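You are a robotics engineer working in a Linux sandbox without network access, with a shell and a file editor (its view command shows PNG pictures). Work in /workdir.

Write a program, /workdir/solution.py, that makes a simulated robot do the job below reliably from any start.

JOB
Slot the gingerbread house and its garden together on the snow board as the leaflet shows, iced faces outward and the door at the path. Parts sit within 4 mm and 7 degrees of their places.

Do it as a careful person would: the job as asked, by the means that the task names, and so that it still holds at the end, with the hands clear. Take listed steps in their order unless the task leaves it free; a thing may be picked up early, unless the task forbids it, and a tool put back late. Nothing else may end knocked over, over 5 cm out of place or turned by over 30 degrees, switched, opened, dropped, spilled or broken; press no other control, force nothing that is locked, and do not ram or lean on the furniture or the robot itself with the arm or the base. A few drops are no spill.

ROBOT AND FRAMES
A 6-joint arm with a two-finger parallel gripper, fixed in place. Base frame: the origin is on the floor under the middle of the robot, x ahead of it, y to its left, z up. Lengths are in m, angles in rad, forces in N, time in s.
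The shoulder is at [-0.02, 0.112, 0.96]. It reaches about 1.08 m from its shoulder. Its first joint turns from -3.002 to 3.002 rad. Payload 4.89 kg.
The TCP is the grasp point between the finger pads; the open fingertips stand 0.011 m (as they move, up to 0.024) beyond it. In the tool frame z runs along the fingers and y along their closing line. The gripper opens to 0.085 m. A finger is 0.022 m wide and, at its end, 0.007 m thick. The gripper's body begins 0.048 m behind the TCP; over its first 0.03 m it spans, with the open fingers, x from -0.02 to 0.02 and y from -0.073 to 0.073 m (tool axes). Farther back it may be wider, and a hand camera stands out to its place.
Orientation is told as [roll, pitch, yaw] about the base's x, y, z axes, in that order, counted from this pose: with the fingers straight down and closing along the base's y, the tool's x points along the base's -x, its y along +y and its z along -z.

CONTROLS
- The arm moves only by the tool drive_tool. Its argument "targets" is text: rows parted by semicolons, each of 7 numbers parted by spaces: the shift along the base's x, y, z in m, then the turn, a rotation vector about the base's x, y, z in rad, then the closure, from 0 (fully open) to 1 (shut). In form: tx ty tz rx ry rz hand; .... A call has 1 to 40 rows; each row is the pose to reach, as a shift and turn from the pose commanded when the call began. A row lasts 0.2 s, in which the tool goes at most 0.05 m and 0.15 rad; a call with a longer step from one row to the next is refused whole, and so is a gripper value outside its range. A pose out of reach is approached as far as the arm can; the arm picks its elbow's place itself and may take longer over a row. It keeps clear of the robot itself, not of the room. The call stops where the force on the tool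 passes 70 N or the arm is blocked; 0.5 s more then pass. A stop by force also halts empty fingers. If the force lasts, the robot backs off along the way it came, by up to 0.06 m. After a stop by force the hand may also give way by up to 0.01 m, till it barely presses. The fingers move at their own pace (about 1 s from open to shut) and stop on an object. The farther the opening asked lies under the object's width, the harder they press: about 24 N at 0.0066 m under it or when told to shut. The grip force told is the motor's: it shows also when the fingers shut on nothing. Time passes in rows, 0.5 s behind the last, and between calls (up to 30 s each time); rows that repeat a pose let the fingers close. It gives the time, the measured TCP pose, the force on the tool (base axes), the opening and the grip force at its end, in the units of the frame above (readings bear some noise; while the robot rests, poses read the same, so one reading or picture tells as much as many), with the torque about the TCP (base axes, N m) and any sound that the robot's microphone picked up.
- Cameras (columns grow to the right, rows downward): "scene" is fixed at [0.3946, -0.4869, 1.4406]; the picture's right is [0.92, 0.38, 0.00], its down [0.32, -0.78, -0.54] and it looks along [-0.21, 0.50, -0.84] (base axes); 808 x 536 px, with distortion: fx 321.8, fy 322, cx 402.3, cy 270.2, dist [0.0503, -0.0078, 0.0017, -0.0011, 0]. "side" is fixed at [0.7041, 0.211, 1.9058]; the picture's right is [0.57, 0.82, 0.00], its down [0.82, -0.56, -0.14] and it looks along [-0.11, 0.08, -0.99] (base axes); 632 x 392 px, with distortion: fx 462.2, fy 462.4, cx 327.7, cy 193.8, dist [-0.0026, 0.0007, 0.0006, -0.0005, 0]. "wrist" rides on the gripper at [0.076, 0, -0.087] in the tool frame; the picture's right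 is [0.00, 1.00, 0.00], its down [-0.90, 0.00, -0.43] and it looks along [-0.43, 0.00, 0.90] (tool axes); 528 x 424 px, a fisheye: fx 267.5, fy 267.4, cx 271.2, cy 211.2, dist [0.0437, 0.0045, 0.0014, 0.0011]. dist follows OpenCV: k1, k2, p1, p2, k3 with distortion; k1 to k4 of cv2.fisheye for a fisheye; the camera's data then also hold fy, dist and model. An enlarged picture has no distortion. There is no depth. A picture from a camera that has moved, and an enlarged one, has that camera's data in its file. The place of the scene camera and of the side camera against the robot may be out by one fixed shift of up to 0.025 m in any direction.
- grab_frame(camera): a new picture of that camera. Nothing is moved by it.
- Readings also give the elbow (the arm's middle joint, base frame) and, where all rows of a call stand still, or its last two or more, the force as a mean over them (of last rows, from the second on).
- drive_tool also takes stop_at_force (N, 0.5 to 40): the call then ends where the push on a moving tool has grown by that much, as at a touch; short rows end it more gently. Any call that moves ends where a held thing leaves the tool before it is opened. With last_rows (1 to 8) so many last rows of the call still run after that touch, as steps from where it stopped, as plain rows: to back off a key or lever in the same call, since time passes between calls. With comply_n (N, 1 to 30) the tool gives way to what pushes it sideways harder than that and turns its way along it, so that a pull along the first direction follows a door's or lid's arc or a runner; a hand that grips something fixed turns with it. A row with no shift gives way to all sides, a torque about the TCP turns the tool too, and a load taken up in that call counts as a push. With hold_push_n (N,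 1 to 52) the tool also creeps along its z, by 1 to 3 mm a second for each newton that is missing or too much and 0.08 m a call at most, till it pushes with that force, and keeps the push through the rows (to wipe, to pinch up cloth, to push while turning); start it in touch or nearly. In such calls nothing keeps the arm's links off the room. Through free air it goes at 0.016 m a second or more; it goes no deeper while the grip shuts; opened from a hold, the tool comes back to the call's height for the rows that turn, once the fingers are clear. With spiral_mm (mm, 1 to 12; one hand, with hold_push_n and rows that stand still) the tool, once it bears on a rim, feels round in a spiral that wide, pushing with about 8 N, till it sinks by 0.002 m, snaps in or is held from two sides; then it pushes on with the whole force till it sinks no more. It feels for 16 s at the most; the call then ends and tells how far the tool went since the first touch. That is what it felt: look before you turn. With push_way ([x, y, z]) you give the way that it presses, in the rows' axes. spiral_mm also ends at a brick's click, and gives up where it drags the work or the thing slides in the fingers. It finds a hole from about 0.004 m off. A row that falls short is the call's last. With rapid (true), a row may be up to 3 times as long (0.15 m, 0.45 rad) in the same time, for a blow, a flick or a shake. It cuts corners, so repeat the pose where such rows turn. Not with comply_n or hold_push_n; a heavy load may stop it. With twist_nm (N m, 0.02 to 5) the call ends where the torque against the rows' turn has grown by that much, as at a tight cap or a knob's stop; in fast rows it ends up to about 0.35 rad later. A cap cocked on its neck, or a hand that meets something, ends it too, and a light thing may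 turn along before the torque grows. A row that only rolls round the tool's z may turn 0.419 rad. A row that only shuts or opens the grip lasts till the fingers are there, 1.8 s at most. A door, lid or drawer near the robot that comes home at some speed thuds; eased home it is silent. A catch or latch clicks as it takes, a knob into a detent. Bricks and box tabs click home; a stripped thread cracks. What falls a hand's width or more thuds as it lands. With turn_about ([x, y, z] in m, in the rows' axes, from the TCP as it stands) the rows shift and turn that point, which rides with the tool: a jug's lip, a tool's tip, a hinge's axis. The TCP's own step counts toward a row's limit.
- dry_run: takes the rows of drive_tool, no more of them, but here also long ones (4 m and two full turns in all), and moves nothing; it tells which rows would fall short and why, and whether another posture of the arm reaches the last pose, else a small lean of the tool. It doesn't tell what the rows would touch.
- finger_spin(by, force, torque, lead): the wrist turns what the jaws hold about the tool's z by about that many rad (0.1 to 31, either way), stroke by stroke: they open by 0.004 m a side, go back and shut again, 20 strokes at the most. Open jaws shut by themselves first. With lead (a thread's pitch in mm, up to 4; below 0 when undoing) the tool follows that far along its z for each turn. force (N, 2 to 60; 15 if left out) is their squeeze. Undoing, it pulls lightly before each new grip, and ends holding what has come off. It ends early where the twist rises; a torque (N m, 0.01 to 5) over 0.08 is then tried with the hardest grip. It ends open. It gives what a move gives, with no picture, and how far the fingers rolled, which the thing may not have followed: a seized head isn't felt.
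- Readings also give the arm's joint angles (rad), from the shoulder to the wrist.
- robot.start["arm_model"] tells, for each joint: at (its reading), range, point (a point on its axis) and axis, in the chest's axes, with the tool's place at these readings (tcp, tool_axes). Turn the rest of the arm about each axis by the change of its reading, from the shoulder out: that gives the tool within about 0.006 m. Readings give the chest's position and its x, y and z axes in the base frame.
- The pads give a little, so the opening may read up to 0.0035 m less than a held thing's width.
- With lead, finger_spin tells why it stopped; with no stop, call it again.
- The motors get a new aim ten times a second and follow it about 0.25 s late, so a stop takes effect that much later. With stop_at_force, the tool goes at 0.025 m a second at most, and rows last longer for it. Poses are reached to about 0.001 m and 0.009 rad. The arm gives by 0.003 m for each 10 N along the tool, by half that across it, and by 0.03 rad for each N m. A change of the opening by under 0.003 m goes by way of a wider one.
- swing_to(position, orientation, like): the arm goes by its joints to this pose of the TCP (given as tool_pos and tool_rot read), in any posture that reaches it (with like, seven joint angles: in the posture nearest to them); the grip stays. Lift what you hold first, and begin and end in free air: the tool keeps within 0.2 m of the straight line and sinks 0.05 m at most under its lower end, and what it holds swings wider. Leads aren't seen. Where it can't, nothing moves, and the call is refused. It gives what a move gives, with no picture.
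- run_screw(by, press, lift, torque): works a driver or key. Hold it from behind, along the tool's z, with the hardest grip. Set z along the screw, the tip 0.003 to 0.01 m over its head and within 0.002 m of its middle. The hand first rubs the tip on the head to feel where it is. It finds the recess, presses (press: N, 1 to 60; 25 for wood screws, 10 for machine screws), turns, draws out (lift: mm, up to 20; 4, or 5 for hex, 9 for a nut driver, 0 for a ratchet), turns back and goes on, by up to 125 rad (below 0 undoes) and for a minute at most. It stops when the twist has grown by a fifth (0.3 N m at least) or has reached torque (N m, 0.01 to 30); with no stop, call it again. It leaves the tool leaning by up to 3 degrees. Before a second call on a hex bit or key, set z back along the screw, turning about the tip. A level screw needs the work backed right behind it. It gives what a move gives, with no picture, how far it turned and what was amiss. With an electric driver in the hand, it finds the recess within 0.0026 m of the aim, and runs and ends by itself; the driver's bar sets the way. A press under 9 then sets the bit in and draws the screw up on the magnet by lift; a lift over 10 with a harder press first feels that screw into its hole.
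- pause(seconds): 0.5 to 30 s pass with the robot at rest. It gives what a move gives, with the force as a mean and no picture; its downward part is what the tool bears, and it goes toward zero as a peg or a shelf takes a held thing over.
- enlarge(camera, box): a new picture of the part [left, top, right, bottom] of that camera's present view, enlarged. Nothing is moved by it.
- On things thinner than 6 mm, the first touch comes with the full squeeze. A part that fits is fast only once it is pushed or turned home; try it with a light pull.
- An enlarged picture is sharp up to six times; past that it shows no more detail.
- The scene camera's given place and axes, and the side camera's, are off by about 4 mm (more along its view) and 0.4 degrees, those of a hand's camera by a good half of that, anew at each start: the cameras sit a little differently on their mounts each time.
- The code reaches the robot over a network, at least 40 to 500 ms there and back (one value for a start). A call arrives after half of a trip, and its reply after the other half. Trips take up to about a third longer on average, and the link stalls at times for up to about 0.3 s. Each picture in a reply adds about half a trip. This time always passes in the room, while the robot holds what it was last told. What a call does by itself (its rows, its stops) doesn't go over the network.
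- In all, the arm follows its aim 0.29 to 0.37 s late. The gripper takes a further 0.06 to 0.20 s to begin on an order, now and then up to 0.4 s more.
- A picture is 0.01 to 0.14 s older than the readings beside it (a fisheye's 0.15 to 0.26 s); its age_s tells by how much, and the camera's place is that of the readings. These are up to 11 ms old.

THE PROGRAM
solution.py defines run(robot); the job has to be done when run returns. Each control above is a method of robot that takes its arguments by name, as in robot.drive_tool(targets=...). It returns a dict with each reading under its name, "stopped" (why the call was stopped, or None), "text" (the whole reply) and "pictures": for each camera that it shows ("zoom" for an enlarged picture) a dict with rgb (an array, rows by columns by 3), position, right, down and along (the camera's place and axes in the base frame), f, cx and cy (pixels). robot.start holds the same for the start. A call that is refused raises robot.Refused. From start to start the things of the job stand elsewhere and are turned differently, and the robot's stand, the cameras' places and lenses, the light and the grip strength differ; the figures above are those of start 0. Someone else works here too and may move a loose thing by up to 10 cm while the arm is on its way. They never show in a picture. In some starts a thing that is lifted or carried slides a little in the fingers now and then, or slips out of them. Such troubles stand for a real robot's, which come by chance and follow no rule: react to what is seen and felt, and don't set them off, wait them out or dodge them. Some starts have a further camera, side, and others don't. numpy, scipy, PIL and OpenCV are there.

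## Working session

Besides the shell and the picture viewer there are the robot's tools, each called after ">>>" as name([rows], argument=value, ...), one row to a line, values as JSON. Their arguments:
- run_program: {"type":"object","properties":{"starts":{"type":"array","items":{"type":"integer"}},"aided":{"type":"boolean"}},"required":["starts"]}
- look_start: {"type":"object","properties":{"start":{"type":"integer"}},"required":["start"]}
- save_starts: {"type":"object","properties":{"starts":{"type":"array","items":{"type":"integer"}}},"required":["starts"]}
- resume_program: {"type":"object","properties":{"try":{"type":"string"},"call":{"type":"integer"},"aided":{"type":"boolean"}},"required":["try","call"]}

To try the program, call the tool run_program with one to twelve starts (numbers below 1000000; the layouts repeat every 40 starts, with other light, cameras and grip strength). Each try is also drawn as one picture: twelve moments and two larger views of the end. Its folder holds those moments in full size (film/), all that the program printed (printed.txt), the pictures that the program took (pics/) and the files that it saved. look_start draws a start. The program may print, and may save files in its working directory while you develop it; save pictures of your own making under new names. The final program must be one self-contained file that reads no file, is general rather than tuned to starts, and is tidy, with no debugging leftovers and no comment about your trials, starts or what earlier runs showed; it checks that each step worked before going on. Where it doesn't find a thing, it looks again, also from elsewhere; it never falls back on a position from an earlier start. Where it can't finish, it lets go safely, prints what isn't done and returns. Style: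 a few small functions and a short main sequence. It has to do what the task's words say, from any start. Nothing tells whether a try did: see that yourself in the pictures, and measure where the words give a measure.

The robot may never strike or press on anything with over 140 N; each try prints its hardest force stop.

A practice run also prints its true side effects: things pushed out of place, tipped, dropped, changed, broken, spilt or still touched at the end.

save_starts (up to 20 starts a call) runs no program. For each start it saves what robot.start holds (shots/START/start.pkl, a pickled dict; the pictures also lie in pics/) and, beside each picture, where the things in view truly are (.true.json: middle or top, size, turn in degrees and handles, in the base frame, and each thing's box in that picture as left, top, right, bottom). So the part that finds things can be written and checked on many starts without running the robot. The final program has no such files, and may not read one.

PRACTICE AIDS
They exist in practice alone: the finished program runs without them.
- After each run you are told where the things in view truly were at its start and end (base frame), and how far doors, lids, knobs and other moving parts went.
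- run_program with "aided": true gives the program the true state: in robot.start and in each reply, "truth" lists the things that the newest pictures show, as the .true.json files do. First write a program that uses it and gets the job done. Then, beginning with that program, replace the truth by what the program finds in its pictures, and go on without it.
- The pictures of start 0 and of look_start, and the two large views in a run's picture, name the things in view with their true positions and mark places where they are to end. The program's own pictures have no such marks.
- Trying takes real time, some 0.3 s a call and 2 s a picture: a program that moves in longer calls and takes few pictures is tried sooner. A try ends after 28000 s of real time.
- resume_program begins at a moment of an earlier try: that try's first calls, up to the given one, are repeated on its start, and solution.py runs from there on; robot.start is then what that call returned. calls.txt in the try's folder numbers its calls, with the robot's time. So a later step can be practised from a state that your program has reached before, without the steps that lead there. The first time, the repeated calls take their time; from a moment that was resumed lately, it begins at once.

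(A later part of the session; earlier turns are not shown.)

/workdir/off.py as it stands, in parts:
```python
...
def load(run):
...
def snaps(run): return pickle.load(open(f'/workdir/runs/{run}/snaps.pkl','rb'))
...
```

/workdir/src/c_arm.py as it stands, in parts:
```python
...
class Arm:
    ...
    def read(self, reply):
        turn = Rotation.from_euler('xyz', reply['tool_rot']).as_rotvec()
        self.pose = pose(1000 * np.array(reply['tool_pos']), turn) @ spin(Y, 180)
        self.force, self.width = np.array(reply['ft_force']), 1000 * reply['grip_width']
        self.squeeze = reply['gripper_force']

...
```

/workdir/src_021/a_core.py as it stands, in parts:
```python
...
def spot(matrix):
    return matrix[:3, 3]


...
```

```bash
cd /workdir; cat src/h_job.py
```

```text
# ---------------------------------------------------------------- the job

HOME = shift(*HOUSE)
GROOVE, SLOT, TAB = (11, 11, (1.2, 0.7)), (32, 66, (1.5, 1.5)), (11.5, 11.5, (1.5, 1.2))
HOLE, LAID = (11, 11, (1.5, 1.5)), (0, 4, (1, 1))
STEPS = (
    [('wall', HOME @ spin(Z, side) @ shift(0, -42, -SUNK) @ STAND, GROOVE) for side in (-90, 90)]
    + [(kind, HOME @ spin(Z, side) @ shift(0, -47.2) @ STAND, SLOT)
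       for kind, side in (('window gable', 180), ('door gable', 0))]
    + [('roof', HOME @ spin(Z, side) @ shift(z=112) @ spin(Y, 45) @ shift(48.4), TAB) for side in (180, 0)]
    + [('stick', HOME @ shift(z=118.8) @ STAND, LAID),
       ('forked fir', shift(*FIR_GROOVE, -SUNK) @ STAND, GROOVE),
       ('pointed fir', shift(*FIR_GROOVE) @ spin(Z, 90) @ STAND, SLOT)]
    + [('lollipop', shift(*at, 46 - SUNK), HOLE) for at in HOLES]
    + [('fence', shift(*at, -SUNK) @ STAND, GROOVE) for at in FENCE_GROOVES])
TURNABLE = {'lollipop': [spin(Z, angle) for angle in range(15, 360, 15)],
            **{kind: [spin(Y, 180)] for kind in ('stick', 'forked fir', 'pointed fir', 'fence')}}
PAST_UPRIGHT, DRAG = 1.8, 30
RESTING = {'roof': [np.eye(4)], 'stick': [shift(z=6) @ STAND], 'lollipop': [shift(z=9) @ spin(Y, 81)]}
FLAT = [shift(0, -35, 3.5) @ spin(Y, face) for face in (0, 180)]
OVERHANG_FROM = {'wall': 49, 'window gable': 72, 'door gable': 72}
TRIES = [(0, 0), (0, 0), (0, 1), (0, -1), (1, 0), (-1, 0), (0, 0), (1, 1), (-1, -1), (-1, 1), (1, -1), (0, 2), (0, -2)]


def off_by(thing, goal):
    """Distance of the thing's middle and angle in degrees from the goal."""
    middle, angle = apply(inv(thing.pose), thing.middle()), apart(thing.pose, goal)[1]
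    if thing.kind in ('lollipop', 'stick'):
        middle, angle = -18.5 * Z * (thing.kind == 'lollipop'), np.degrees(np.arccos(min(thing.pose[:3, 2] @ goal[:3, 2], 1)))
    return norm(apply(thing.pose, middle) - apply(goal, middle)), angle


def sits(thing, goal, within):
    """Whether the thing is that near the goal, and that many degrees and a half more."""
    return np.less(off_by(thing, goal), (within, 1.5 * within)).all()


class Job(Scout):
    """Takes the things to their seats."""

    def __init__(self, robot):
        super().__init__(robot)
        self.done = {}

    def seats(self, step):
        kind, goal, joint = step
        return [Seat(self.board, goal @ turn, *joint) for turn in [np.eye(4)] + TURNABLE.get(kind, [])]

    def parking(self, thing):
        """Free places where the thing can be put down to be taken anew: in a rack, over the table's edge or on it."""
        seats = [Seat(rack, shift(0, y, -SUNK) @ STAND @ spin(Y, turn), *GROOVE)
                 for rack, (row, y), turn in product(self.things, RACK_ROWS.items(), (0, 180))
                 if rack.kind == 'rack' and thing.kind.endswith(row)]
        seats += [Seat(self.table, shift(x, OVERHANG_FROM[thing.kind], 3.5) @ spin(axis, 180), *LAID)
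                  for x in sorted(range(-500, 501, 25), key=abs) for axis in (X, Z) if thing.kind in OVERHANG_FROM]
        lying = (Seat(self.table, pose(at) @ spin(Z, yaw) @ resting, *LAID) for at in self.table_spots()
                 for yaw in (-90, 90, 0, 180, -45, -135) for resting in RESTING.get(thing.kind, FLAT))
        for seat in chain(seats, lying):
            beads = carried(seat.pose, thing.beads())
            if min(other.gap(beads, 10) for other in self.others(thing) if other is not seat.base) > 9:
                yield seat

    def table_spots(self):
        """Points on the table, in its frame, from the middle of its near edge outward."""
        spots = np.array(sorted(grid(range(-480, 481, 40), range(42, 400, 40), [0]), key=norm))
        return spots[self.top.distance(apply(self.table.pose, spots)) < -35]

    def direct(self, thing, step):
        """A grip that serves from where the thing is to its seat in the step, with that seat; or None."""
        choices = grips(thing)
        if thing.kind == 'lollipop':
            choices = [grip._replace(cost=grip.cost + 3 * abs(grip.tool[2, 1]))
                       for grip in choices if grip.tool[2, 0] < 0.1 - 0.5 * (thing.pose[2, 2] < 0.9)]
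        return self.planner.transfer(thing, self.planner.picks(thing, choices), self.seats(step))

    def detour(self, thing, step):
        """A grip and a place for parking, if possible one from where the thing can go on to its seat; or None."""
        picks, where, lift, fallback = self.planner.picks(thing, grips(thing)), thing.pose, thing.lift, None
        for seat in islice(self.parking(thing), 150 if picks else 0):
            plan = self.planner.transfer(thing, picks, [seat])
            thing.pose, thing.lift = seat.pose, seat.lift
            onward = plan and self.direct(thing, step)
            thing.pose, thing.lift = where, lift
            if onward:
                return plan
            fallback = fallback or plan
        return fallback

    def play(self):
        """How far the held thing is likely to be off in the fingers, along and about the tool's axes."""
        wobble = 1.5 if self.held.kind == 'lollipop' else 0.1 if self.grip.width < 15 else 0.5
        return np.array([0.6, 0.15, 0.6, wobble, max(wobble, 0.5), wobble])

    def against_table(self, eye, points, outward):
        """That part of a contour behind which the eye sees the table rather than the room."""
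        behind = eye + (points - eye) * (eye[2] - self.planner.level) / np.maximum(eye[2] - points[:, 2:], 1)
        backed = self.top.distance(behind * (1, 1, 0) + self.planner.level * Z) < 0
        return points[backed], outward[backed]

    def showing_poses(self, seat):
        """Poses near the seat in which the cameras see how the held thing sits in the fingers, the best first."""
        hover = pose(seat.lift) @ seat.pose @ inv(self.hold)
        spots = [self.on_board(*at, 70) for at in ((0, -50), (90, 0), (-90, 0), (0, -170))]
        upright = self.arm.rolled(spot(hover), -Z, self.arm.posture(hover).roll)
        tools = [pose(at) @ spin(Z, turn) @ pose(turn=turn_of(like))
                 for like, turns in ((hover, (0, 45, -45, 90, -90)), (upright, range(0, 360, 45)))
                 for turn in turns for at in [spot(hover) + 70 * Z] + spots]
        poorer = []
        for tool in [hover] + tools:
            thing = Thing(self.held.kind, tool @ self.hold)
            if tool is hover or self.planner.gap([tool], self.hand(), self.held) >= ROOM < self.arm.posture(tool).slack:
                eyes = [spot(tool @ self.arm.camera)] + [spot(self.scene.whole.camera())] * self.scene_works
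                contours = [self.against_table(eye, *in_sight(thing, eye, self.others(self.held), self.arm.beads(tool)))
                            for eye in eyes]
                poorer.append((doubt(thing, contours, tool @ PADS, 5 * self.play()), tool))
                if poorer[-1][0] < 0.55:
                    yield poorer.pop()[1]
        yield from (tool for _, tool in sorted(poorer, key=lambda option: option[0]))

    def show(self, seat):
        """Measures how the held thing sits, in up to three showing poses; tells whether one could be reached."""
        shares = []
        for tool in self.showing_poses(seat):
            if self.travel(tool):
                shares.append(self.check_hold(seat.base, True))
                if shares[-1] > 0.5 or len(shares) == 3:
                    break
        return bool(shares)

    def check_place(self, thing):
        """Refines the thing's pose from where the hand is now; tells whether the thing is still there."""
        view = self.wrist.look(apply(self.arm.pose, (15, 0, HOVER + 25)), 50 if thing.kind == 'lollipop' else 90)
        if thing.base is None:
            return examine(thing, [view], self.things, self.table) > 0.4
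        self.track(thing.base, view)
        return fit([thing], [view], self.things, (0.5, 0.1, 0.5, 0.3, 0.1, 0.3)).share > 0.3

    def close_on(self, thing, grip):
        """Shuts the fingers, gently on the brittle firs; tells whether they hold the thing."""
        self.arm.open_to(grip.width - (3.5 if 'fir' in thing.kind else 5))
        return self.holds(grip)

    def pick(self, thing, grip):
        """Takes the thing and lifts it clear; tells whether that worked."""
        expected = thing.pose @ grip.tool
        if not self.travel(expected @ shift(z=-HOVER), grip.opening):
            self.planner.barred.append(expected)
            return False
        believed = thing.pose
        if not self.check_place(thing):
            thing.pose = believed
            self.lost(thing)
            return False
        tool = thing.pose @ grip.tool
        if thing.kind == 'lollipop':
            tool = pose(spot(thing.pose) - spot(believed)) @ expected
        if apart(tool, expected)[0] > 5 or off_by(thing, believed)[1] > 8:
            return False
        self.arm.move(tool @ shift(z=-FINGERTIP), step=15)
        self.arm.settle(tool @ shift(z=-FINGERTIP), within=1)
        if self.arm.move(tool, step=5, stop_at_force=8) or apart(self.arm.pose, tool)[0] < 2:
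            self.arm.settle(tool, within=0.9)
            if self.close_on(thing, grip):
                miss = inv(self.arm.pose) @ tool
                self.hold = pose(spot(miss) * (1, 0, 1), turn_of(miss) * Y) @ inv(tool) @ thing.pose
                self.held, self.first_hold, self.grip, thing.base = thing, self.hold, grip, None
                self.arm.move(pose(thing.lift) @ tool, step=6)
                self.check_grip()
                return True
        self.arm.open_to(grip.opening)
        self.arm.move(tool @ shift(z=-HOVER), step=10)
        self.lost(thing)
        return False

    def lost(self, thing, guesses=()):
        """Finds the thing again: in its base if that was moved, else wherever it lies."""
        base = thing.base
        if base:
            self.check_base(base)
        self.things.remove(thing)
        try:
            self.relocate(thing, guesses)
        finally:
            self.things.append(thing)

    def check_hold(self, base, shown):
        """Measures how the thing sits in the fingers now, and where the base is; gives the share of it that is met.

        It may have slid at any time. Only in a showing pose is it searched for in all the ways that it can turn.
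        """
        thing, loose, searches = self.held, self.play(), [(1, 0, 14, 0, 0, 0)]
        views = [self.wrist.look(apply(self.arm.pose, (20, 0, 50)), 60 if thing.kind == 'lollipop' else 80)]
        views += [self.scene.look(thing.middle(), 100)] if self.scene_works else []
        tool = views[0].tool
        thing.pose = tool @ self.hold
        self.track(base, views[0])
        if shown:
            thing.pose = tool @ self.first_hold
            searches.append((6, 0, 14, 15 * loose[3], 25, 15 * loose[5]))
        match = follow([thing], views, self.things, tool @ PADS, loose if shown else np.minimum(loose, 0.4), searches)
        if shown and thing.kind == 'lollipop':
            rival = Thing(thing.kind, thing.pose)
            if match.share < 0.6 and examine_lollipop(rival, views, self.others(thing)).hits > 1.2 * match.hits:
                thing.pose = rival.pose
            thing.pose = frame(spot(thing.pose), (tool @ self.first_hold)[:3, 0], thing.pose[:3, 2])
        self.hold = inv(tool) @ thing.pose
        return match.share

    def lower(self, goal, up, heights, force):
        """Lowers the held thing through these heights over its goal; tells whether it met nothing."""
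        before = self.arm.force
        rows = [pose(up * height) @ goal @ inv(self.hold) for height in [*heights, heights[-1], heights[-1]]]
        through = self.arm.drive(rows, stop_at_force=2 * force)
        self.check_grip()
        return through and (self.arm.force - before) @ up < force

    def insert(self, seat, offset):
        """One try to feel the held thing into its seat; tells whether it sits there."""
        thing, up, along = self.held, seat.up, seat.pose[:3, 0]
        force = 1.5 if 'fir' in thing.kind else 2.5
        goal = pose(offset[0] * seat.slack[0] * along + offset[1] * seat.slack[1] * np.cross(up, along)) @ seat.pose
        above = pose(up * (seat.clear + 3)) @ goal @ inv(self.hold)
        entered = self.arm.move(above, step=5, stop_at_force=6)
        self.check_grip()
        if entered:
            self.arm.settle(above, apply(self.hold, (0, 0, -46 * (thing.kind == 'lollipop'))), 0.4)
            heights = [*np.arange(seat.clear + 2, seat.clear - 3, -1), *np.arange(seat.clear - 3, seat.rim + 3, -4),
                       *np.arange(min(seat.rim + 3, seat.clear - 3), max(seat.rim - 4, 0), -1)]
            entered = not seat.rim or self.lower(goal, up, heights, force)
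        if entered:
            self.lower(goal, up, [*np.arange(seat.rim - 4, 3, -3), 3, 2, 1, 0.2], 2 * force)
            self.check_hold(seat.base, False)
            if sits(thing, seat.pose, 3.2):
                return True
        self.arm.move(pose(seat.lift) @ goal @ inv(self.hold), step=8)
        self.check_grip()
        return False

    def let_go(self, seat):
        thing, self.held = self.held, None
        thing.pose, thing.lift = seat.pose, seat.lift
        thing.base = None if seat.base is self.table else seat.base
        self.arm.open_to(self.grip.opening)
        self.arm.move(self.arm.aim @ shift(z=-HOVER), step=12)

    def workable(self, seats):
        """The best of the seats for the held thing as it now sits in the fingers, or None."""
        self.held.pose = self.arm.aim @ self.hold
        plan = self.planner.transfer(self.held, [self.grip._replace(tool=inv(self.hold))], seats, -1)
        return plan and plan[1]

    def put(self, seat, spares=()):
        """Takes the held thing to the seat or an equal spare, feels it in and lets go; tells whether that worked."""
        for number, offset in enumerate(TRIES):
            if number % 4 == 3 and seat.base is not self.table:
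                self.check_base(seat.base)
            seat = self.show(seat) and (self.workable([seat]) or self.workable(spares))
            if not seat:
                return False
            hover = pose(seat.lift) @ seat.pose @ inv(self.hold)
            if max(apart(self.arm.aim, hover)) > 15:
                if not self.travel(hover):
                    self.planner.barred.append(seat.pose @ inv(self.hold))
                    return False
                self.check_hold(seat.base, False)
            if self.insert(seat, offset):
                self.let_go(seat)
                return True
        return False

    def put_aside(self):
        """Parks the held thing; tells whether that worked."""
        seats = (seat for seat in self.parking(self.held) if self.workable([seat]))
        return any(self.put(seat) for seat in islice(seats, 2))

    def set_down(self):
        """Lowers the held thing, however it hangs, till it touches a free part of the table, and lets go."""
        for at in apply(self.table.pose, self.table_spots()):
            tools = [self.arm.rolled(at + height * Z, -Z, 0) for height in (160, 100, 40)]
            beads = np.vstack([carried(tool, self.hand()) for tool in tools])
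            free = min(other.gap(beads, 30) for other in self.others(self.held)) > 29
            if free and self.planner.gap(tools[::2], FINGER_SWEEP) > 0 and self.travel(tools[0]):
                break
        self.arm.move(shift(z=self.planner.level - self.arm.aim[2, 3]) @ self.arm.aim, step=5, stop_at_force=3)
        self.held.pose, self.held = self.arm.pose @ self.hold, None
        self.arm.open_to(self.grip.opening)

    def inspect(self, thing, step, within):
        """Tells whether the thing sits that near to where the step wants it, as seen from two or three sides."""
        seat = min(self.seats(step), key=lambda seat: apart(seat.pose, thing.pose)[1])
        if not sits(thing, seat.pose, 10):
            return False
        about, loose, ranges = {
            'lollipop': (seat.pose @ shift(z=-40), (0.3, 0.3, 0.3, 4, 4, 0.01), (0, 0, 6, 10, 10, 0)),
            'stick': (seat.pose, (1, 1, 2, 1, 1, 0.01), (1, 1, 14, 0, 0, 0)),
        }.get(thing.kind, (seat.pose, (1, 1, 1, 2, 1, 1), (8, 8, 3, 6, 0, 12)))
        thing.pose, thing.base, thing.lift, share = seat.pose, self.board, seat.lift, 0
        for views in self.views_of(thing, seat.pose[:3, 2]):
            if len(views) > 1:
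                thing.pose = seat.pose
                share = follow([thing], views, self.things, about, loose, [ranges]).share
                if share > 0.5 and sits(thing, seat.pose, within):
                    return True
        if share < 0.4:
            thing.base = None
            self.lost(thing)
        return False

    def straighten(self, thing, seat):
        """Pushes a lollipop that leans in its hole just past upright, where the rim holds it; tells whether it could."""
        lean = unit(thing.pose[:3, 2] * (1, 1, 0))
        choices = [grip for grip in grips(thing) if abs((thing.pose @ grip.tool)[:3, 1] @ lean) > 0.99]
        past = pose(spot(seat.pose) - spot(thing.pose) - PAST_UPRIGHT * lean)
        pushed = seat._replace(local=inv(self.board.pose) @ pose(-5 * lean) @ past @ thing.pose)
        grip, _ = self.planner.transfer(thing, self.planner.picks(thing, choices), [pushed]) or (None, None)
        if grip is None or not self.travel(thing.pose @ grip.tool @ shift(z=-HOVER), grip.opening):
            return False
        tool = thing.pose @ grip.tool
        if self.arm.move(tool, step=6, stop_at_force=4):
            end = pose(lean * (grip.width - self.arm.width) / 2) @ past @ tool
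            self.arm.move(end, step=2)
            self.arm.settle(end, within=0.4)
            self.arm.move(past @ tool, step=3)
        self.arm.move(self.arm.aim @ shift(z=-HOVER), step=10)
        return True

    def drag(self, thing):
        """Slides the thing under a fingertip to where the fingers have more room for it; tells whether it could."""
        column, options = thing.middle() + np.outer(np.arange(30), Z), []
        top, others = column[thing.distance(column, 1) < 0.1][-1], self.others(thing)
        for yaw, flip in product(range(0, 360, 30), (1, -1)):
            way = spin(Z, yaw)[:3, 0] * DRAG
            tool = frame(top - way / 4, flip * way, -Z) @ shift(z=-FINGERTIP)
            shifted = Thing(thing.kind, pose(0.6 * way) @ thing.pose)
            room = [other.gap(carried(shifted.pose, thing.beads()), 15) for other in others]
            if min(room) > -1.5 and self.top.distance(shifted.middle()[None])[0] < -30 \
                    and self.planner.gap([tool, pose(way) @ tool], gripper_beads(0), thing) > 0.5:
                options.append((sum(room), tool, way))
        if options:
            _, tool, way = max(options, key=lambda option: option[0])
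            if self.travel(tool @ shift(z=-10), 0):
                self.arm.move(tool @ shift(z=4), step=1, stop_at_force=2)
                pressed = self.arm.aim @ shift(z=1.2)
                self.arm.move(pressed, pose(way) @ pressed, step=3, stop_at_force=12)
                self.arm.move(self.arm.aim @ shift(z=-HOVER), step=10)
                self.lost(thing)
                return True
        return False

    def move(self, thing, step):
        """Takes the thing to its seat or, where no grip serves for that, to a place on the way."""
        if thing.kind == 'lollipop' and thing.base and self.straighten(thing, self.seats(step)[0]):
            return
        plan, spares = self.direct(thing, step), self.seats(step)
        if plan is None:
            plan, spares = self.detour(thing, step), []
        if plan is None:
            if not self.drag(thing):
                raise Trouble('the %s cannot be taken where it is' % thing.kind)
            return
        try:
            if not self.pick(thing, plan[0]) or self.put(plan[1], spares) or self.put_aside():
                return
            self.set_down()
        except Dropped:
            self.held = None
        self.arm.move(self.arm.aim @ shift(z=-HOVER), step=10)
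        self.lost(thing, [plan[1].pose])

    def next_thing(self, kind):
        """The leftmost of the unplaced things of that kind."""
        self.look_for(kind)
        found = [thing for thing in self.things if thing.kind == kind and thing not in self.done.values()]
        if not found:
            raise Trouble('no %s was found' % kind)
        return min(found, key=lambda thing: apply(inv(self.board.pose), thing.middle())[0])

    def do(self, number):
        """Does the step, or does it again if its thing no longer sits."""
        step = STEPS[number]
        within = 2.7 if step[0] == 'lollipop' and number not in self.done else 3.3
        thing = self.done.pop(number, None) or self.next_thing(step[0])
        for _ in range(12):
            if self.inspect(thing, step, within):
                self.done[number] = thing
                return
            self.move(thing, step)
        raise Trouble('the %s could not be put in its place' % step[0])

    def give_up(self):
        """Puts down what is held, in a free place, and takes the hand clear."""
        with suppress(Dropped):
            if self.held and not self.put_aside():
                self.set_down()
        self.arm.move(self.arm.aim @ shift(z=-HOVER), step=10)


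def run(robot):
    job = Job(robot)
    try:
        job.survey()
        for number in range(len(STEPS)):
            job.do(number)
        for number, (kind, _, _) in enumerate(STEPS):
            if kind in ('stick', 'pointed fir', 'lollipop'):
                job.do(number)
    except (Trouble, robot.Refused) as trouble:
        job.give_up()
        print('Stopped, because %s.' % trouble)
        print('Not done:', ', '.join(step[0] for number, step in enumerate(STEPS) if number not in job.done))
```

```bash
cd /workdir; cat dev.py off.py ed.py t39.py sm.py
```

```text
# ================================================================ development only
import pickle as _pickle, time as _time, traceback as _tb
_FORCE, _FORCE_COUNT = [], 2
_LOG = []
_STATE = {'time': 0, 'truth': None, 'snaps': []}
_OUT = open('trace.txt', 'w')
def _say(*a):
    print('[%d t%.0f]' % (len(_LOG) - 1, _STATE['time']), *a, file=_OUT, flush=True)
    if a[0] in ('lost', 'detour') or 'held thing' in str(a): print('[%d]' % (len(_LOG) - 1), *a)
class _Logged:
    def __init__(self, robot):
        self._r, self.start, self.Refused = robot, robot.start, robot.Refused
        _LOG.append(('start', {}, robot.start))
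    def __getattr__(self, name):
        def call(**kw):
            reply = getattr(self._r, name)(**kw)
            _LOG.append((name, kw, reply))
            _STATE['time'] = reply.get('time_s', _STATE['time'])
            if reply.get('truth'): _STATE['truth'] = reply['truth']
            noise = [l for l in reply['text'].split('\n') if 'sound' in l or 'crash' in l or 'thud' in l]
            if reply.get('stopped') or noise:
                _say(name, 'STOPPED', str(reply.get('stopped'))[11:60], noise, reply.get('ft_force'))
            return reply
        return call
def _desc(t):
    return '%s %s yaw %.1f' % (t.kind, t.middle().round(1), heading(t.pose[:3, 2 if t.kind in ('lollipop', 'stick') else 0]))
def _rel(a, b):
    d = inv(a) @ b
    return '%s %s' % (spot(d).round(2), np.degrees(turn_of(d)).round(2))
def _truth(t):
    T = _STATE['truth']
    if not T: return ''
    T = T['things'] if isinstance(T, dict) else T
    c = t.middle() if t.kind != 'lollipop' else apply(t.pose, (0, 0, -18.5))
    if t.kind == 'roof': c = apply(t.pose, (0, 0, 12))
    T = [x for x in T if t.kind.split()[-1] in x['name']]
    if not T: return ''
    x = min(T, key=lambda x: norm(1000 * np.array(x['centre']) - c))
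    return 'belief-true %s tilt %s' % ((c - 1000 * np.array(x['centre'])).round(1), x['tilt'])
def _snap(job, label):
    _STATE['snaps'].append(dict(label=label, call=len(_LOG) - 1, things=[(t.kind, t.pose.copy(), job.things.index(t.base) if t.base in job.things else None) for t in job.things],
        wrist=job.wrist.mount.copy(), scene=job.scene.mount.copy(), balance=(job.wrist.balance, job.scene.balance), table=job.table.pose.copy(), scene_works=job.scene_works,
        top=None if job.top is None else job.top.start, hold=job.hold, held=job.things.index(job.held) if job.held else None))
def _trace(cls, name, after):
    if not hasattr(cls, name): return
    inner = getattr(cls, name)
    def outer(self, *a, **k):
        before = dict(hold=getattr(self, 'hold', None), pose=a[0].pose.copy() if a and isinstance(a[0], Thing) else None, cpu=_time.process_time(), force=self.arm.force)
        result = inner(self, *a, **k)
        text = after(self, a, result, before)
        if text: _say(name, text)
        if name in _SNAP: _snap(self, name)
        return result
    setattr(cls, name, outer)
_SNAP = ('survey', 'check_place', 'check_hold', 'do', 'look_for', 'inspect', 'lost', 'confirm', 'direct')
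_lean = lambda tool: np.degrees(np.arccos(np.clip(-tool[2, 2], -1, 1)))
_plan = lambda j, a, r, b: '%s: ' % _desc(a[0]) + ('NONE' if r is None else 'lean %.0f>%.0f' % (_lean(a[0].pose @ r[0].tool), _lean(r[1].pose @ r[0].tool))) + ' cpu %.1f' % (_time.process_time() - b['cpu'])
_trace(Job, 'survey', lambda j, a, r, b: 'scene %s mount %s cpu %.0f\n    ' % (j.scene_works, spot(j.scene.mount).round(1), _time.process_time() - b['cpu']) + '\n    '.join(_desc(t) for t in j.things if t.base is None))
_trace(Job, 'direct', lambda j, a, r, b: r is not None and _plan(j, a, r, b))
_trace(Job, 'detour', _plan)
_trace(Job, 'check_place', lambda j, a, r, b: '%s moved %s %s' % (r, _rel(b['pose'], a[0].pose), _truth(a[0])))
_trace(Job, 'close_on', lambda j, a, r, b: '%s width %.1f squeeze %.1f force %s' % (r, j.arm.width, j.arm.squeeze, j.arm.force))
_trace(Job, 'check_hold', lambda j, a, r, b: 'met %.2f moved %s w %.1f sq %.1f %s' % (r, _rel(b['hold'], j.hold), j.arm.width, j.arm.squeeze, _truth(j.held)))
_trace(Job, 'lower', lambda j, a, r, b: '%s at %s dF %s' % (r, _rel(a[0], j.arm.pose @ j.hold), j.arm.force - b['force']))
_sits = sits
def sits(thing, goal, within):
    r = _sits(thing, goal, within)
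    if within < 9: _say('sits', r, _rel(goal, thing.pose), _truth(thing))
    return r
_trace(Job, 'inspect', lambda j, a, r, b: '%s' % r)
_showing = Job.showing_poses
def _showing_poses(self, seat):
    t = _time.process_time()
    for tool in _showing(self, seat):
        _say('showing_pose from hover', np.round(apart(tool, pose(seat.lift) @ seat.pose @ inv(self.hold))), 'cpu %.1f' % (_time.process_time() - t))
        yield tool
Job.showing_poses = _showing_poses
_trace(Job, 'lost', lambda j, a, r, b: 'found %s z-axis %s y-axis %s %s cpu %.0f' % (_desc(a[0]), a[0].pose[:3, 2], a[0].pose[:3, 1], _truth(a[0]), _time.process_time() - b['cpu']))
_trace(Job, 'confirm', lambda j, a, r, b: '%s %s %s' % (r, _desc(a[0]), _truth(a[0])))
_trace(Job, 'put', lambda j, a, r, b: '%s on %s' % (r, a[0].base.kind))
_trace(Job, 'check_base', lambda j, a, r, b: 'moved %s' % _rel(b['pose'], a[0].pose))
_travel = Job.travel
_DROPS = {}
def _travel_dev(self, target, opening=85):
    plan = _DROPS.get(self.held.kind) if self.held else None
    if plan and plan[0] > 0:
        plan[0] -= 1
    elif plan and not plan[2]:
        way = self.planner.way(self.arm.aim, target, self.hand(), self.held)
        if way:
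            poses = [self.arm.aim]
            for w in way: poses += self.arm.glide(poses[-1], w)
            self.arm.drive(poses[1:max(2, int(plan[1] * len(poses)))])
            keep = self.arm.opening
            _say('held thing FORCED DROP', self.held.kind, spot(self.arm.pose))
            self.arm.open_to(self.grip.width + 20); self.arm.open_to(keep); plan[2] = True
            self.check_grip()
    r = _travel(self, target, opening)
    if not r: _say('travel NO WAY to', spot(target).round(), 'from', spot(self.arm.aim).round())
    return r
Job.travel = _travel_dev
_trace(Job, 'do', lambda j, a, r, b: 'DONE %s cpu %.0f' % (STEPS[a[0]][0], _time.process_time() - b['cpu']))
_follow = follow
def follow(group, views, *a, **k):
    met = _follow(group, views, *a, **k)
    if met.share < 0.6: _say('follow', group[0].kind, 'met %.2f' % met.share, len(views))
    return met
def _dump():
    out = []
    for name, kw, reply in _LOG:
        reply = dict(reply)
        reply['pictures'] = {k: {a: b for a, b in dict(p).items() if a != 'rgb'} for k, p in (reply.get('pictures') or {}).items()}
        out.append((name, kw, reply))
    _pickle.dump(out, open('log.pkl', 'wb'))
    _pickle.dump(_STATE['snaps'], open('snaps.pkl', 'wb'))
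_run = run
def run(robot):
    np.set_printoptions(suppress=True, precision=2, linewidth=170)
    if _FORCE:
        chance = np.random.default_rng(int(robot.start['pictures']['wrist']['rgb'].sum()))
        for kind in chance.choice(_FORCE, min(_FORCE_COUNT, len(_FORCE)), replace=False):
            _DROPS[str(kind)] = [int(chance.integers(2)) if kind in ('wall', 'roof', 'lollipop', 'fence') else 0, chance.uniform(0.1, 1.05), False]
        print('drops', _DROPS)
    try:
        _run(_Logged(robot))
    except Exception:
        print(_tb.format_exc())
    finally:
        _dump()
_trace(Job, 'straighten', lambda j, a, r, b: 'held thing %s' % r)
_trace(Job, 'track', lambda j, a, r, b: '%s %s at %s' % (a[0].kind, np.round(r, 2), _rel(j.anchors[a[0]], a[0].pose)))
_trace(Job, 'drag', lambda j, a, r, b: 'held thing %s moved %s' % (r, (a[0].middle() - apply(b['pose'], apply(inv(a[0].pose), a[0].middle()))).round()))
_trace(Job, 'set_down', lambda j, a, r, b: 'held thing')
"""offline helpers: exec this"""
import pickle,glob,time,sys,json,os
exec(''.join(open(f).read() for f in sorted(glob.glob('/workdir/src/*.py'))))
np.set_printoptions(suppress=True,precision=2,linewidth=170)
def load(run):
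    L=pickle.load(open(f'/workdir/runs/{run}/log.pkl','rb'))
    files=sorted((f for f in glob.glob(f'/workdir/runs/{run}/pics/*.png') if not os.path.basename(f).startswith('000')),key=lambda f:int(os.path.basename(f).split('_')[0]))
    k=0
    for i,(name,kw,r) in enumerate(L):
        for cam,p in r['pictures'].items():
            f=f'/workdir/runs/{run}/pics/000_{cam}.png' if i==0 else files[k]
            k+=i>0
            p['rgb']=cv2.imread(f)[:,:,::-1].copy(); p['file']=f
    return L
class Fake:
    class Refused(Exception): pass
    def __init__(s,L): s.start=L[0][2]
def views_of(L):
    arm=Arm(Fake(L)); eye=Eye(arm,'wrist'); V=[]
    for name,kw,r in L[1:]:
        if 'tool_pos' in r: arm.read(r)
        for p in r['pictures'].values(): V.append(View(eye,p))
    return arm,eye,V
def draw(view,group,things=(),scale=1.5,reach=1.5,mask=True):
    im=np.clip(view.picture['rgb'][:,:,::-1]*(1-.35*(view.free<.5)*mask)[...,None]+np.array([60,0,0])*((view.free<.5)*mask)[...,None],0,255).astype(np.uint8)
    im=cv2.resize(im,None,fx=scale,fy=scale,interpolation=cv2.INTER_CUBIC)
    if 1:
        for c in view.outline(group,things):
            e=view.edges(*c,reach); uv=view.project(e.points)
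            miss=abs(np.sum((uv-e.pixels)*e.normals,1))/np.maximum(e.scale,2)
            for p,f,m in zip(uv,e.found,miss):
                cv2.circle(im,tuple(np.int32(((p+.5)*scale-.5)*16)),20,(0,255,0) if f and m<.4 else (0,255,255) if f else (255,0,255),-1,cv2.LINE_AA,4)
    return im
def sheet(ims,n,out='/workdir/tmp_m.png'):
    H=max(i.shape[0] for i in ims);W=max(i.shape[1] for i in ims)
    cs=[np.pad(i,((0,H-i.shape[0]),(0,W-i.shape[1]),(0,0))) for i in ims]
    while len(cs)%n: cs.append(cs[0]*0)
    cv2.imwrite(out,np.vstack([np.hstack(cs[i:i+n]) for i in range(0,len(cs),n)]))
def desc(t): return '%s %s yaw %.1f'%(t.kind,t.middle().round(1),heading(t.pose[:3,2 if t.kind in('lollipop','stick') else 0]))
def snaps(run): return pickle.load(open(f'/workdir/runs/{run}/snaps.pkl','rb'))
def restore(run,snap,L=None):
    """a Job as it was at a snapshot, and the views taken just before it"""
    L=L or load(run); job=Job(Fake(L))
    th=job.things; th+=[Thing(k,p) for k,p,b in snap['things']]
    for t,(k,p,b) in zip(th,snap['things']): t.base=None if b is None else th[b]
    job.board=th[0]; job.wrist.mount,job.scene.mount=snap['wrist'],snap['scene']; job.wrist.balance,job.scene.balance=snap['balance']
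    job.scene_works=snap.get('scene_works',True)
    if np.ndim(snap['table']): job.table.pose=snap['table']
    else: job.table.pose=job.board.pose@shift(0,-210,-16)
    job.top=Prism('t',snap['top'],(0,2000)); job.hold=snap['hold']; job.held=None if snap['held'] is None else th[snap['held']]
    V=[]
    for name,kw,r in L[1:snap['call']+1]:
        if 'tool_pos' in r: job.arm.read(r)
    job.arm.aim=job.arm.pose; job.arm.opening=job.arm.width
    i=snap['call']
    while L[i][0] in('enlarge','grab_frame'):
        V.insert(0,View(job.wrist if L[i][1]['camera']=='wrist' else job.scene,list(L[i][2]['pictures'].values())[0])); i-=1
    return job,V
def sub(f,a,b):
    f='/workdir/src/'+f+'.py'
    s=open(f).read(); assert s.count(a)==1,(f,a,s.count(a)); open(f,'w').write(s.replace(a,b))
def redo(f,name,text):
    """replaces the function or method of that name"""
    import re
    f='/workdir/src/'+f+'.py'; s=open(f).read()
    m=re.findall(r'^( *)def %s\('%name,s,re.M); assert len(m)==1,(name,m)
    start=re.search(r'^ *def %s\('%name,s,re.M).start()
    end=re.search(r'\n\n+ {0,%d}\S|\n*\Z'%len(m[0]),s[start:]).start()+start
    open(f,'w').write(s[:start]+text.strip('\n')+s[end:])
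exec(open('off.py').read())
run='024_start55'
L=load(run); s=[s for s in snaps(run) if s['label'] in('lost',)][-1]
job,V=restore(run,s,L); t=job.things[-1]; P=job.planner
print(desc(t))
res=[]
for (x,y,way) in [(0,69,0),(25,69,0),(58,69,-45),(59,58,-90),(59,46,-90),(59,34,-90),(59,20,-90),(59,6,-135),(40,5,180),(20,5,180),(0,5,180)]:
  for side,lean,flip in product((1,-1),range(-75,76,15),(0,180)):
    tool = shift(side * x, y) @ spin(Z, side * way + lean) @ STAND @ spin(Z, flip) @ shift(z=12 - FINGERTIP)
    g=Grip(tool,7,19,0); T=t.pose@tool
    gap=P.grip_gap(t,t.pose,g,t.lift)
    if gap>-6:
        b=carried(T,gripper_beads(19))
        print(side*x,y,side*way+lean,flip,'%.1f'%gap,'lean %.0f'%np.degrees(np.arccos(-T[2,2])),'slack %.0f'%job.arm.posture(T).slack,[(o.kind,round(float(o.gap(b,5)),1)) for o in [job.table]+job.things if o.gap(b,5)<3])
sheet([draw(v,[t],job.others(t),scale=500/v.rgb.shape[1]) for v in V[:1]],1)
run='024_start69'
L=load(run); s=snaps(run)[-1]
job,V=restore(run,s,L); t=[t for t in job.things if t.kind=='door gable'][0]; P=job.planner
r=[]
for g in grips(t):
    T=t.pose@g.tool; b=carried(T,gripper_beads(g.opening))
    r.append((min(job.arm.posture(e).slack for e in (T,pose(t.lift)@T,T@shift(z=-HOVER))),[round(job.arm.posture(e).span) for e in (T,pose(t.lift)@T,T@shift(z=-HOVER))],round(np.degrees(np.arccos(-T[2,2]))),g.width,spot(g.tool).round(),round(P.grip_gap(t,t.pose,g,t.lift),1),[(o.kind,round(float(o.gap(b,5)),1)) for o in [job.table]+job.things if o.gap(b,5)<1]))
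for x in sorted(r,key=lambda x:-x[0])[:60:3]: print(round(x[0]),*x[1:])
# short summary of runs: sm.py prefix
import sys,glob,re
for d in sorted(glob.glob('/workdir/runs/%s_start*'%sys.argv[1]),key=lambda d:int(d.split('start')[1])):
    if len(sys.argv)>2 and d.split('start')[1] not in sys.argv[2:]: continue
    print('==',d.split('/')[-1])
    out=[]
    for l in open(d+'/trace.txt'):
        if re.search(r'FORCED|lost|confirm False|detour|NO WAY|put False|put True on (table|rack)|straighten|drag|set_down|sits False|check_place False|close_on False|check_base|left the tool|crash',l): out.append(l.strip()[:175])
    last=None
    for l in out:
        k=l.split('] ')[1][:14]
        if k!=last: print('  ',l)
        last=k
```

```bash
cd /workdir; cat t37.py; python t37.py 012 | cut -c1-170 | tail -70; ls runs | awk -F_ '{print $1}' | uniq -c | tr '\n' ' '
```

```text
import pickle,glob,sys,numpy as np
tot=0
for d in sorted(glob.glob('runs/0[12]*_start*')):
    if d[5:8]<sys.argv[1]: continue
    try: L=pickle.load(open(d+'/log.pkl','rb'))
    except Exception: continue
    ev=[];last=None;since=None;carry=0;n=0
    for i,(name,kw,r) in enumerate(L):
        if 'grip_width' not in r: continue
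        held=last is not None and last['gripper_force']>0.9 and last['grip_width']>0.004
        if held and since is None: since=last['time_s']; n+=1
        if r.get('stopped') and 'left the tool' in r['stopped']:
            ev.append('[%d w%.0f sq%.0f after %.0fs]'%(i,1000*last['grip_width'],last['gripper_force'],r['time_s']-(since or 0)))
        if held: carry+=r['time_s']-last['time_s']
        else: since=None
        last=r
    print(d[5:],'holds',n,'carry %.0fs'%carry,*ev)
012_start0 holds 6 carry 326s
012_start1 holds 8 carry 276s
012_start2 holds 9 carry 419s
012_start3 holds 1 carry 9s [34 w6 sq35 after 9s]
013_start0 holds 1 carry 2s
013_start1 holds 1 carry 2s
013_start2 holds 1 carry 2s
013_start4 holds 1 carry 2s
013_start5 holds 1 carry 2s
013_start6 holds 1 carry 2s
013_start7 holds 1 carry 2s
013_start8 holds 1 carry 2s
014_start0 holds 8 carry 220s
014_start1 holds 9 carry 217s
014_start7 holds 0 carry 0s
015_start0 holds 29 carry 49s [112 w49 sq0 after 4s]
015_start1 holds 25 carry 36s [113 w48 sq0 after 3s]
015_start7 holds 29 carry 47s [117 w49 sq0 after 3s] [141 w49 sq0 after 4s]
016_start0 holds 13 carry 402s
016_start1 holds 13 carry 487s
016_start4 holds 13 carry 466s
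016_start7 holds 13 carry 544s
017_start1 holds 7 carry 156s
017_start7 holds 5 carry 130s [173 w18 sq12 after 21s]
018_start10 holds 13 carry 366s
018_start11 holds 13 carry 401s
018_start12 holds 16 carry 674s
018_start13 holds 10 carry 309s
018_start2 holds 1 carry 11s [41 w7 sq20 after 11s]
018_start3 holds 6 carry 161s [167 w18 sq22 after 6s]
018_start5 holds 11 carry 246s
018_start6 holds 13 carry 371s
018_start8 holds 14 carry 445s
018_start9 holds 13 carry 307s
019_start11 holds 15 carry 414s [195 w18 sq17 after 8s] [427 w7 sq16 after 5s]
019_start13 holds 2 carry 208s [133 w7 sq33 after 185s]
019_start5 holds 17 carry 786s
020_start0 holds 13 carry 383s
020_start1 holds 2 carry 35s
020_start4 holds 5 carry 142s
020_start6 holds 16 carry 477s
020_start7 holds 15 carry 418s
020_start8 holds 5 carry 123s [41 w7 sq25 after 12s]
021_start0 holds 9 carry 249s
021_start1 holds 16 carry 410s
021_start10 holds 16 carry 449s
021_start4 holds 12 carry 658s
021_start8 holds 4 carry 112s
021_start9 holds 13 carry 374s
023_start0 holds 17 carry 466s
023_start14 holds 19 carry 969s [86 w7 sq20 after 22s] [263 w1 sq0 after 7s] [461 w37 sq8 after 2s] [836 w18 sq15 after 286s] [913 w18 sq16 after 105s]
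023_start15 holds 13 carry 269s [335 w38 sq10 after 4s] [363 w38 sq8 after 2s] [417 w38 sq10 after 2s]
023_start16 holds 16 carry 456s
023_start17 holds 11 carry 319s
023_start8 holds 24 carry 585s [83 w7 sq17 after 6s] [111 w74 sq19 after 6s] [351 w19 sq22 after 2s] [434 w18 sq22 after 3s] [731 w7 sq25 after 13s]
024_start49 holds 16 carry 622s [389 w18 sq10 after 20s] [513 w7 sq20 after 6s]
024_start54 holds 14 carry 414s [133 w2 sq0 after 3s]
024_start55 holds 1 carry 5s [38 w7 sq21 after 5s]
024_start57 holds 14 carry 410s [245 w12 sq16 after 2s]
024_start69 holds 3 carry 93s
024_start74 holds 14 carry 419s [331 w18 sq13 after 6s]
      1 003       1 004       1 005       1 006       1 007       1 008       1 009       6 010       1 011       4 012       8 013       3 014       3 015       4 016       2 017      10 018       3 019       6 020       6 021       1 022       6 023       6 024 
```

```bash
cd /workdir; cat t25.py | head -40; echo ------; cat t33.py | head -40; python - <<'E'
import json
d=json.load(open('shots/29/pics/000_scene.true.json')) if 0 else None
import glob
f=glob.glob('shots/29/**/*.true.json',recursive=True); print(f)
d=json.load(open(f[0])); T=d['things'] if isinstance(d,dict) else d
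for x in T[:4]: print(x)
print([x['name'] for x in T])
E
```

```text
# replays check_hold of runs with the present code: t25.py kind run...
exec(open('off.py').read())
kind=sys.argv[1]
for run in sys.argv[2:]:
    L=load(run); S=snaps(run); place=None; hold=None; n=0
    for s in S:
        if s['label']=='check_place': place=s; hold=None
        if s['label']=='check_hold' and kind in s['things'][s['held']][0]:
            job,V=restore(run,s,L); t=job.held
            if hold is None:
                i=next(i for i in range(place['call'],s['call']) if L[i][2].get('gripper_force',0)>1.5)
                a=Arm(Fake(L)); a.read(L[i][2]); first=hold=inv(a.pose)@place['things'][s['held']][1]; w=a.width; n=0
            job.first_hold,job.hold,job.grip=first,hold,Grip(None,w,0,0)
            job.wrist.look=lambda *a:V[0]; job.scene.look=lambda *a:V[1]
            job.anchors[job.board]=S[0]['things'][0][1]
            shown=n==0 or t.middle()[2]>s.get('lastz',0)+1e9 or (t.middle()[2]>prevz+25); prevz=t.middle()[2]; n+=1
            t0=time.process_time(); m=job.check_hold(job.board,shown); d=inv(first)@job.hold; hold=job.hold
            T=L[s['call']][2]['truth']; T=T['things'] if isinstance(T,dict) else T
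            c=apply(t.pose,(0,0,-18.5)) if t.kind=='lollipop' else apply(t.pose,(0,0,12)) if t.kind=='roof' else t.middle()
            x=min([x for x in T if kind.split()[-1] in x['name']],key=lambda x:norm(1000*np.array(x['centre'])-c))
            print(run[4:],s['call'],'S' if shown else ' ','met %.2f'%m,spot(d).round(1),np.degrees(turn_of(d)).round(1),'err',(c-1000*np.array(x['centre'])).round(1),'tilt',x['tilt'],'%.1fs'%(time.process_time()-t0),'board',spot(inv(job.anchors[job.board])@job.board.pose)[:2].round(1))
------
# replays one round of relocate: t33.py run kind call call ...
exec(open('off.py').read())
run,kind=sys.argv[1:3]; calls=list(map(int,sys.argv[3:]))
L=load(run); sn=[s for s in snaps(run) if s['call']<calls[0]][-1]
job,_=restore(run,sn,L); V=[]
for c in calls:
    for name,kw,r in L[1:c+1]:
        if 'tool_pos' in r: job.arm.read(r)
    V.append(View(job.wrist,list(L[c][2]['pictures'].values())[0]))
i=max(i for i in range(calls[0]) if L[i][2].get('gripper_force',0)>1.5 and L[i][2]['grip_width']>0.005 and abs(L[i][2]['grip_width']-L[i-1][2].get('grip_width',0))<0.003)
centre=job.on_table(1000*np.array(L[i][2]['tool_pos']))
thing=job.held or min([t for t in job.things if t.kind==kind and t.base is not job.board],key=lambda t:norm(t.middle()-centre))
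others=job.others(thing); t0=time.process_time()
rough=[Thing(thing.kind,w) for w in fallen_poses(thing,V,others,centre)]
print(run,thing.kind,centre,'cpu',time.process_time()-t0)
rivals=rough+[Thing(thing.kind, turned_over(f, axis)) for f in rough[:1] for axis in ((X, Y, Z) if thing.kind == 'roof' else [Z])]
for r in rough: print('  rough',r.middle(),r.pose[:3,2],r.pose[:3,1])
M=[examine_fallen(r,V,others) for r in rivals]
for m,r in zip(M,rivals): print('  ',np.round(m,2),r.middle(),r.pose[:3,2],r.pose[:3,1])
m,best=max(zip(M,rivals),key=lambda p:p[0].hits*p[0].share)
ims=[draw(v,[best],others,scale=400/v.rgb.shape[1]) for v in V]
colour, gaps = {'stick': ('red', 16), 'lollipop': ('red', 5)}.get(thing.kind, ('biscuit', 6))
ims+=[cv2.resize(np.dstack([np.uint8((evidence(v,colour,gaps,others,centre)+1.5)*100)]*3),(400,400)) for v in V]
sheet(ims,len(V))
['shots/29/pics/000_wrist.true.json', 'shots/29/pics/000_side.true.json', 'shots/29/pics/000_scene.true.json']
{'name': 'gingerbread side wall', 'centre': [0.858, 0.437, 0.782], 'size': [0.128, 0.007, 0.074], 'yaw': -74.0, 'tilt': 0, 'foot_top_z': [0.745, 0.819], 'box': [498, 295, 549, 333]}
{'name': 'gingerbread door gable', 'centre': [0.906, 0.45, 0.801], 'size': [0.124, 0.007, 0.112], 'yaw': -74.0, 'tilt': 0, 'foot_top_z': [0.745, 0.857], 'box': [491, 309, 543, 353]}
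{'name': 'gingerbread roof panel', 'centre': [0.897, 0.633, 0.752], 'size': [0.096, 0.128, 0.024], 'yaw': 154.0, 'tilt': 0, 'foot_top_z': [0.74, 0.764], 'box': [534, 283, 562, 319]}
{'name': 'gingerbread fence', 'centre': [0.762, 0.409, 0.767], 'size': [0.06, 0.007, 0.045], 'yaw': -74.0, 'tilt': 0, 'foot_top_z': [0.745, 0.79], 'box': [517, 274, 542, 294]}
['gingerbread side wall', 'gingerbread door gable', 'gingerbread roof panel', 'gingerbread fence', 'forked fir half', 'red lollipop', 'gingerbread side wall', 'gingerbread window gable', 'gingerbread roof panel', 'gingerbread fence', 'pointed fir half', 'red lollipop', 'peppermint stick', 'wooden rest']
```

```bash
cd /workdir; grep -l shots t*.py v*.py; head -c 1500 shots/29/pics/000_scene.true.json | head -5; python - <<'E'
import json
d=json.load(open('shots/29/pics/000_scene.true.json'))
print(type(d), d.keys() if isinstance(d,dict) else '')
if isinstance(d,dict):
    for k,v in d.items():
        if k!='things': print(k,str(v)[:600])
E
```

```text
t1.py
t17.py
t3.py
t35.py
t5.py
t6.py
t9.py
tab.py
v1.py
{"time_s": 0.0, "things": [{"name": "gingerbread side wall", "centre": [0.858, 0.437, 0.782], "size": [0.128, 0.007, 0.074], "yaw": -74.0, "tilt": 0, "foot_top_z": [0.745, 0.819], "box": [373, 337, 408, 378]}, {"name": "gingerbread door gable", "centre": [0.906, 0.45, 0.801], "size": [0.124, 0.007, 0.112], "yaw": -74.0, "tilt": 0, "foot_top_z": [0.745, 0.857], "box": [363, 328, 396, 367]}, {"name": "gingerbread roof panel", "centre": [0.897, 0.633, 0.752], "size": [0.096, 0.128, 0.024], "yaw": 154.0, "tilt": 0, "foot_top_z": [0.74, 0.764], "box": [296, 368, 349, 404]}, {"name": "gingerbread fence", "centre": [0.762, 0.409, 0.767], "size": [0.06, 0.007, 0.045], "yaw": -74.0, "tilt": 0, "foot_top_z": [0.745, 0.79],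 "box": [408, 373, 424, 395]}, {"name": "forked fir half", "centre": [0.81, 0.423, 0.783], "size": [0.06, 0.007, 0.077], "yaw": -74.0, "tilt": 0, "foot_top_z": [0.745, 0.822], "box": [395, 357, 411, 382]}, {"name": "red lollipop", "centre": [0.618, 0.089, 0.746], "size": [0.018, 0.018, 0.055], "yaw": -84.0, "tilt": 81, "foot_top_z": [0.733, 0.759], "box": [528, 373, 548, 388]}, {"name": "gingerbread side wall", "centre": [0.854, -0.12, 0.782], "size": [0.128, 0.007, 0.074], "yaw": -98.0, "tilt": 0, "foot_top_z": [0.745, 0.819], "box": [508, 285, 542, 307]}, {"name": "gingerbread window gable", "centre": [0.903, -0.127, 0.801], "size": [0.124, 0.007, 0.112], "yaw": -98.0, "tilt": 0, "foot_top_z": [0.745, 0.857], "box": [499, 273, 530, 299]}, {"name": "gingerbread roof <class 'dict'> dict_keys(['time_s', 'things'])
time_s 0.0
```

```bash
cd /workdir; for f in $(grep -l shots t3*.py t2*.py); do echo "## $f"; head -30 $f | cut -c1-220; done | head -90
```

```text
## t3.py
import pickle
exec(open('src/a_core.py').read())
from lib0 import ori
np.set_printoptions(suppress=True,precision=2,linewidth=170)
M=frame([0,0,0],Y,[-.4304,0,.9027])[:3,:3]
o=[]
for e in pickle.load(open('runs/009_start0/log.pkl','rb')):
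    p=e['pic']
    if np.linalg.norm(p['position']-e['pos'])>.2: continue
    R=np.array([p['right'],p['down'],p['along']]).T@M.T
    o.append(np.r_[R.T@(p['position']-e['pos'])*1e3,Rotation.from_matrix(R.T@ori(*e['rot'])).as_rotvec()*1e3])
o=np.array(o); print(o[:12]); print(o.mean(0),o.std(0))
o=[]
for s in range(40):
    d=pickle.load(open(f'shots/{s}/start.pkl','rb')); p=d['pictures']['wrist']
    R=np.array([p['right'],p['down'],p['along']]).T@M.T
    o.append(np.r_[R.T@(p['position']-d['tool_pos'])*1e3])
print(np.array(o).T)
## t35.py
exec(open('off.py').read())
import re,collections
out=pickle.load(open('runs/022_start8/probe.pkl','rb'))
class F: start=pickle.load(open('shots/8/start.pkl','rb'))
arm=Arm(F)
def feat(p):
    B=arm.beads(p); P=arm.posture(p); side=unit(P.beads[1,:3]-P.beads[3,:3]); fore=unit(B[-9,:3]-B[-1,:3])
    A,E=B[-1,:3],B[-9,:3]
    def seg(q): t=np.clip((q-A)@fore,0,392); return norm(q-A-t*fore)
    return p[:3,2]@side, p[:3,2]@fore, seg(apply(p,(0,0,-100))), seg(apply(p,(0,0,-140))), seg(apply(p,(0,0,-40))),p[2,2]
ok=[];bad=[]
for poses,text in out:
    if text.startswith('every row'): ok+=[feat(p) for p in poses[-4:]]; continue
    m=re.search(r'row (\d+): ([^;)]*)',text)
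    if m and 'meet' in m[2]: bad.append(feat(poses[int(m[1])-1]))
    elif 'every row' in text: print(text)
ok=np.array(ok);bad=np.array(bad); print(bad[np.argsort(bad[:,2])]); print(ok[np.argsort(ok[:,2])][:14]); print((ok[:,0]<-0.83).sum())
L=load('021_start8'); arm=Arm(Fake(L)); arm.read(L[152][2]); print(np.array(feat(arm.pose)))
```

```bash
cd /workdir; cat t17.py | cut -c1-220
```

```text
exec(open('off.py').read())
run='014_start1'; L=load(run)
T=json.load(open(sorted(glob.glob('shots/1/*/*.true.json')+glob.glob('shots/1/*.true.json'))[0]))
T=T['things'] if isinstance(T,dict) else T
for t in T: print(t['name'],t.get('size'))
sn=[s for s in snaps(run) if s['call']==210][-1]; job,V=restore(run,sn,L)
fir=[t for t in job.things if t.kind=='forked fir'][0]; fir.pose=job.board.pose@STEPS[7][1]
print(fit([fir],V,job.things,(1,.1,.1,3,1,.5)), spot(inv(job.board.pose@STEPS[7][1])@fir.pose),np.degrees(turn_of(inv(job.board.pose@STEPS[7][1])@fir.pose)))
v=V[0]
ims=[]
for z in (3.5,-3.5):
    pts=np.dstack(np.meshgrid(np.arange(-36,36,.125),np.arange(84,0,-.125),[z]))
    im=sample(np.float32(v.picture['rgb']),v.project(apply(fir.pose,pts)))[:,:,::-1].astype(np.uint8).copy()
    cv2.polylines(im,[np.int32((fir.solids[0].start*(1,-1)+(36,84))*8)],True,(0,255,255),1)
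    ims.append(im)
print(apply(inv(fir.pose),spot(v.camera())))
sheet(ims,2)
```

```bash
cd /workdir; cat > t40.py <<'E'
exec(open('off.py').read())
seen=set()
for d in sorted(glob.glob('runs/0[12]*_start*'))[::-1]:
    n=int(d.split('start')[1])%40
    if n in seen or not os.path.exists(d+'/snaps.pkl'): continue
    S=snaps(d[5:])
    if not S or S[0]['label']!='survey': continue
    seen.add(n); s=S[0]
    T=json.load(open(f'shots/{n}/pics/000_scene.true.json'))['things']
    g=lambda w:np.array([x['centre'] for x in T if w in x['name']])*1000
    b=spot(s['things'][0][1]); racks=[spot(p) for k,p,_ in s['things'] if k=='rack']; lf=[p for k,p,_ in s['things'] if k=='leaflet']
    sh=pickle.load(open(f'shots/{n}/start.pkl','rb')); sh=1000*np.add(sh['chest position'],sh['arm_model']['point'][0])
    print(n,b.round(),'racks',(np.mean(racks,0)-b).round(),'rest',(g('rest')-b)[:,:2].round(),'leaf',[(spot(p)-b)[:2].round() for p in lf],'shoulder',sh.round(),len(T))
E
python t40.py
```

```text
Traceback (most recent call last):
  File "/workdir/t40.py", line 13, in <module>
    print(n,b.round(),'racks',(np.mean(racks,0)-b).round(),'rest',(g('rest')-b)[:,:2].round(),'leaf',[(spot(p)-b)[:2].round() for p in lf],'shoulder',sh.round(),len(T))
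                                                                   ~~~~~~~~~^~
ValueError: operands could not be broadcast together with shapes (0,) (3,) 
```

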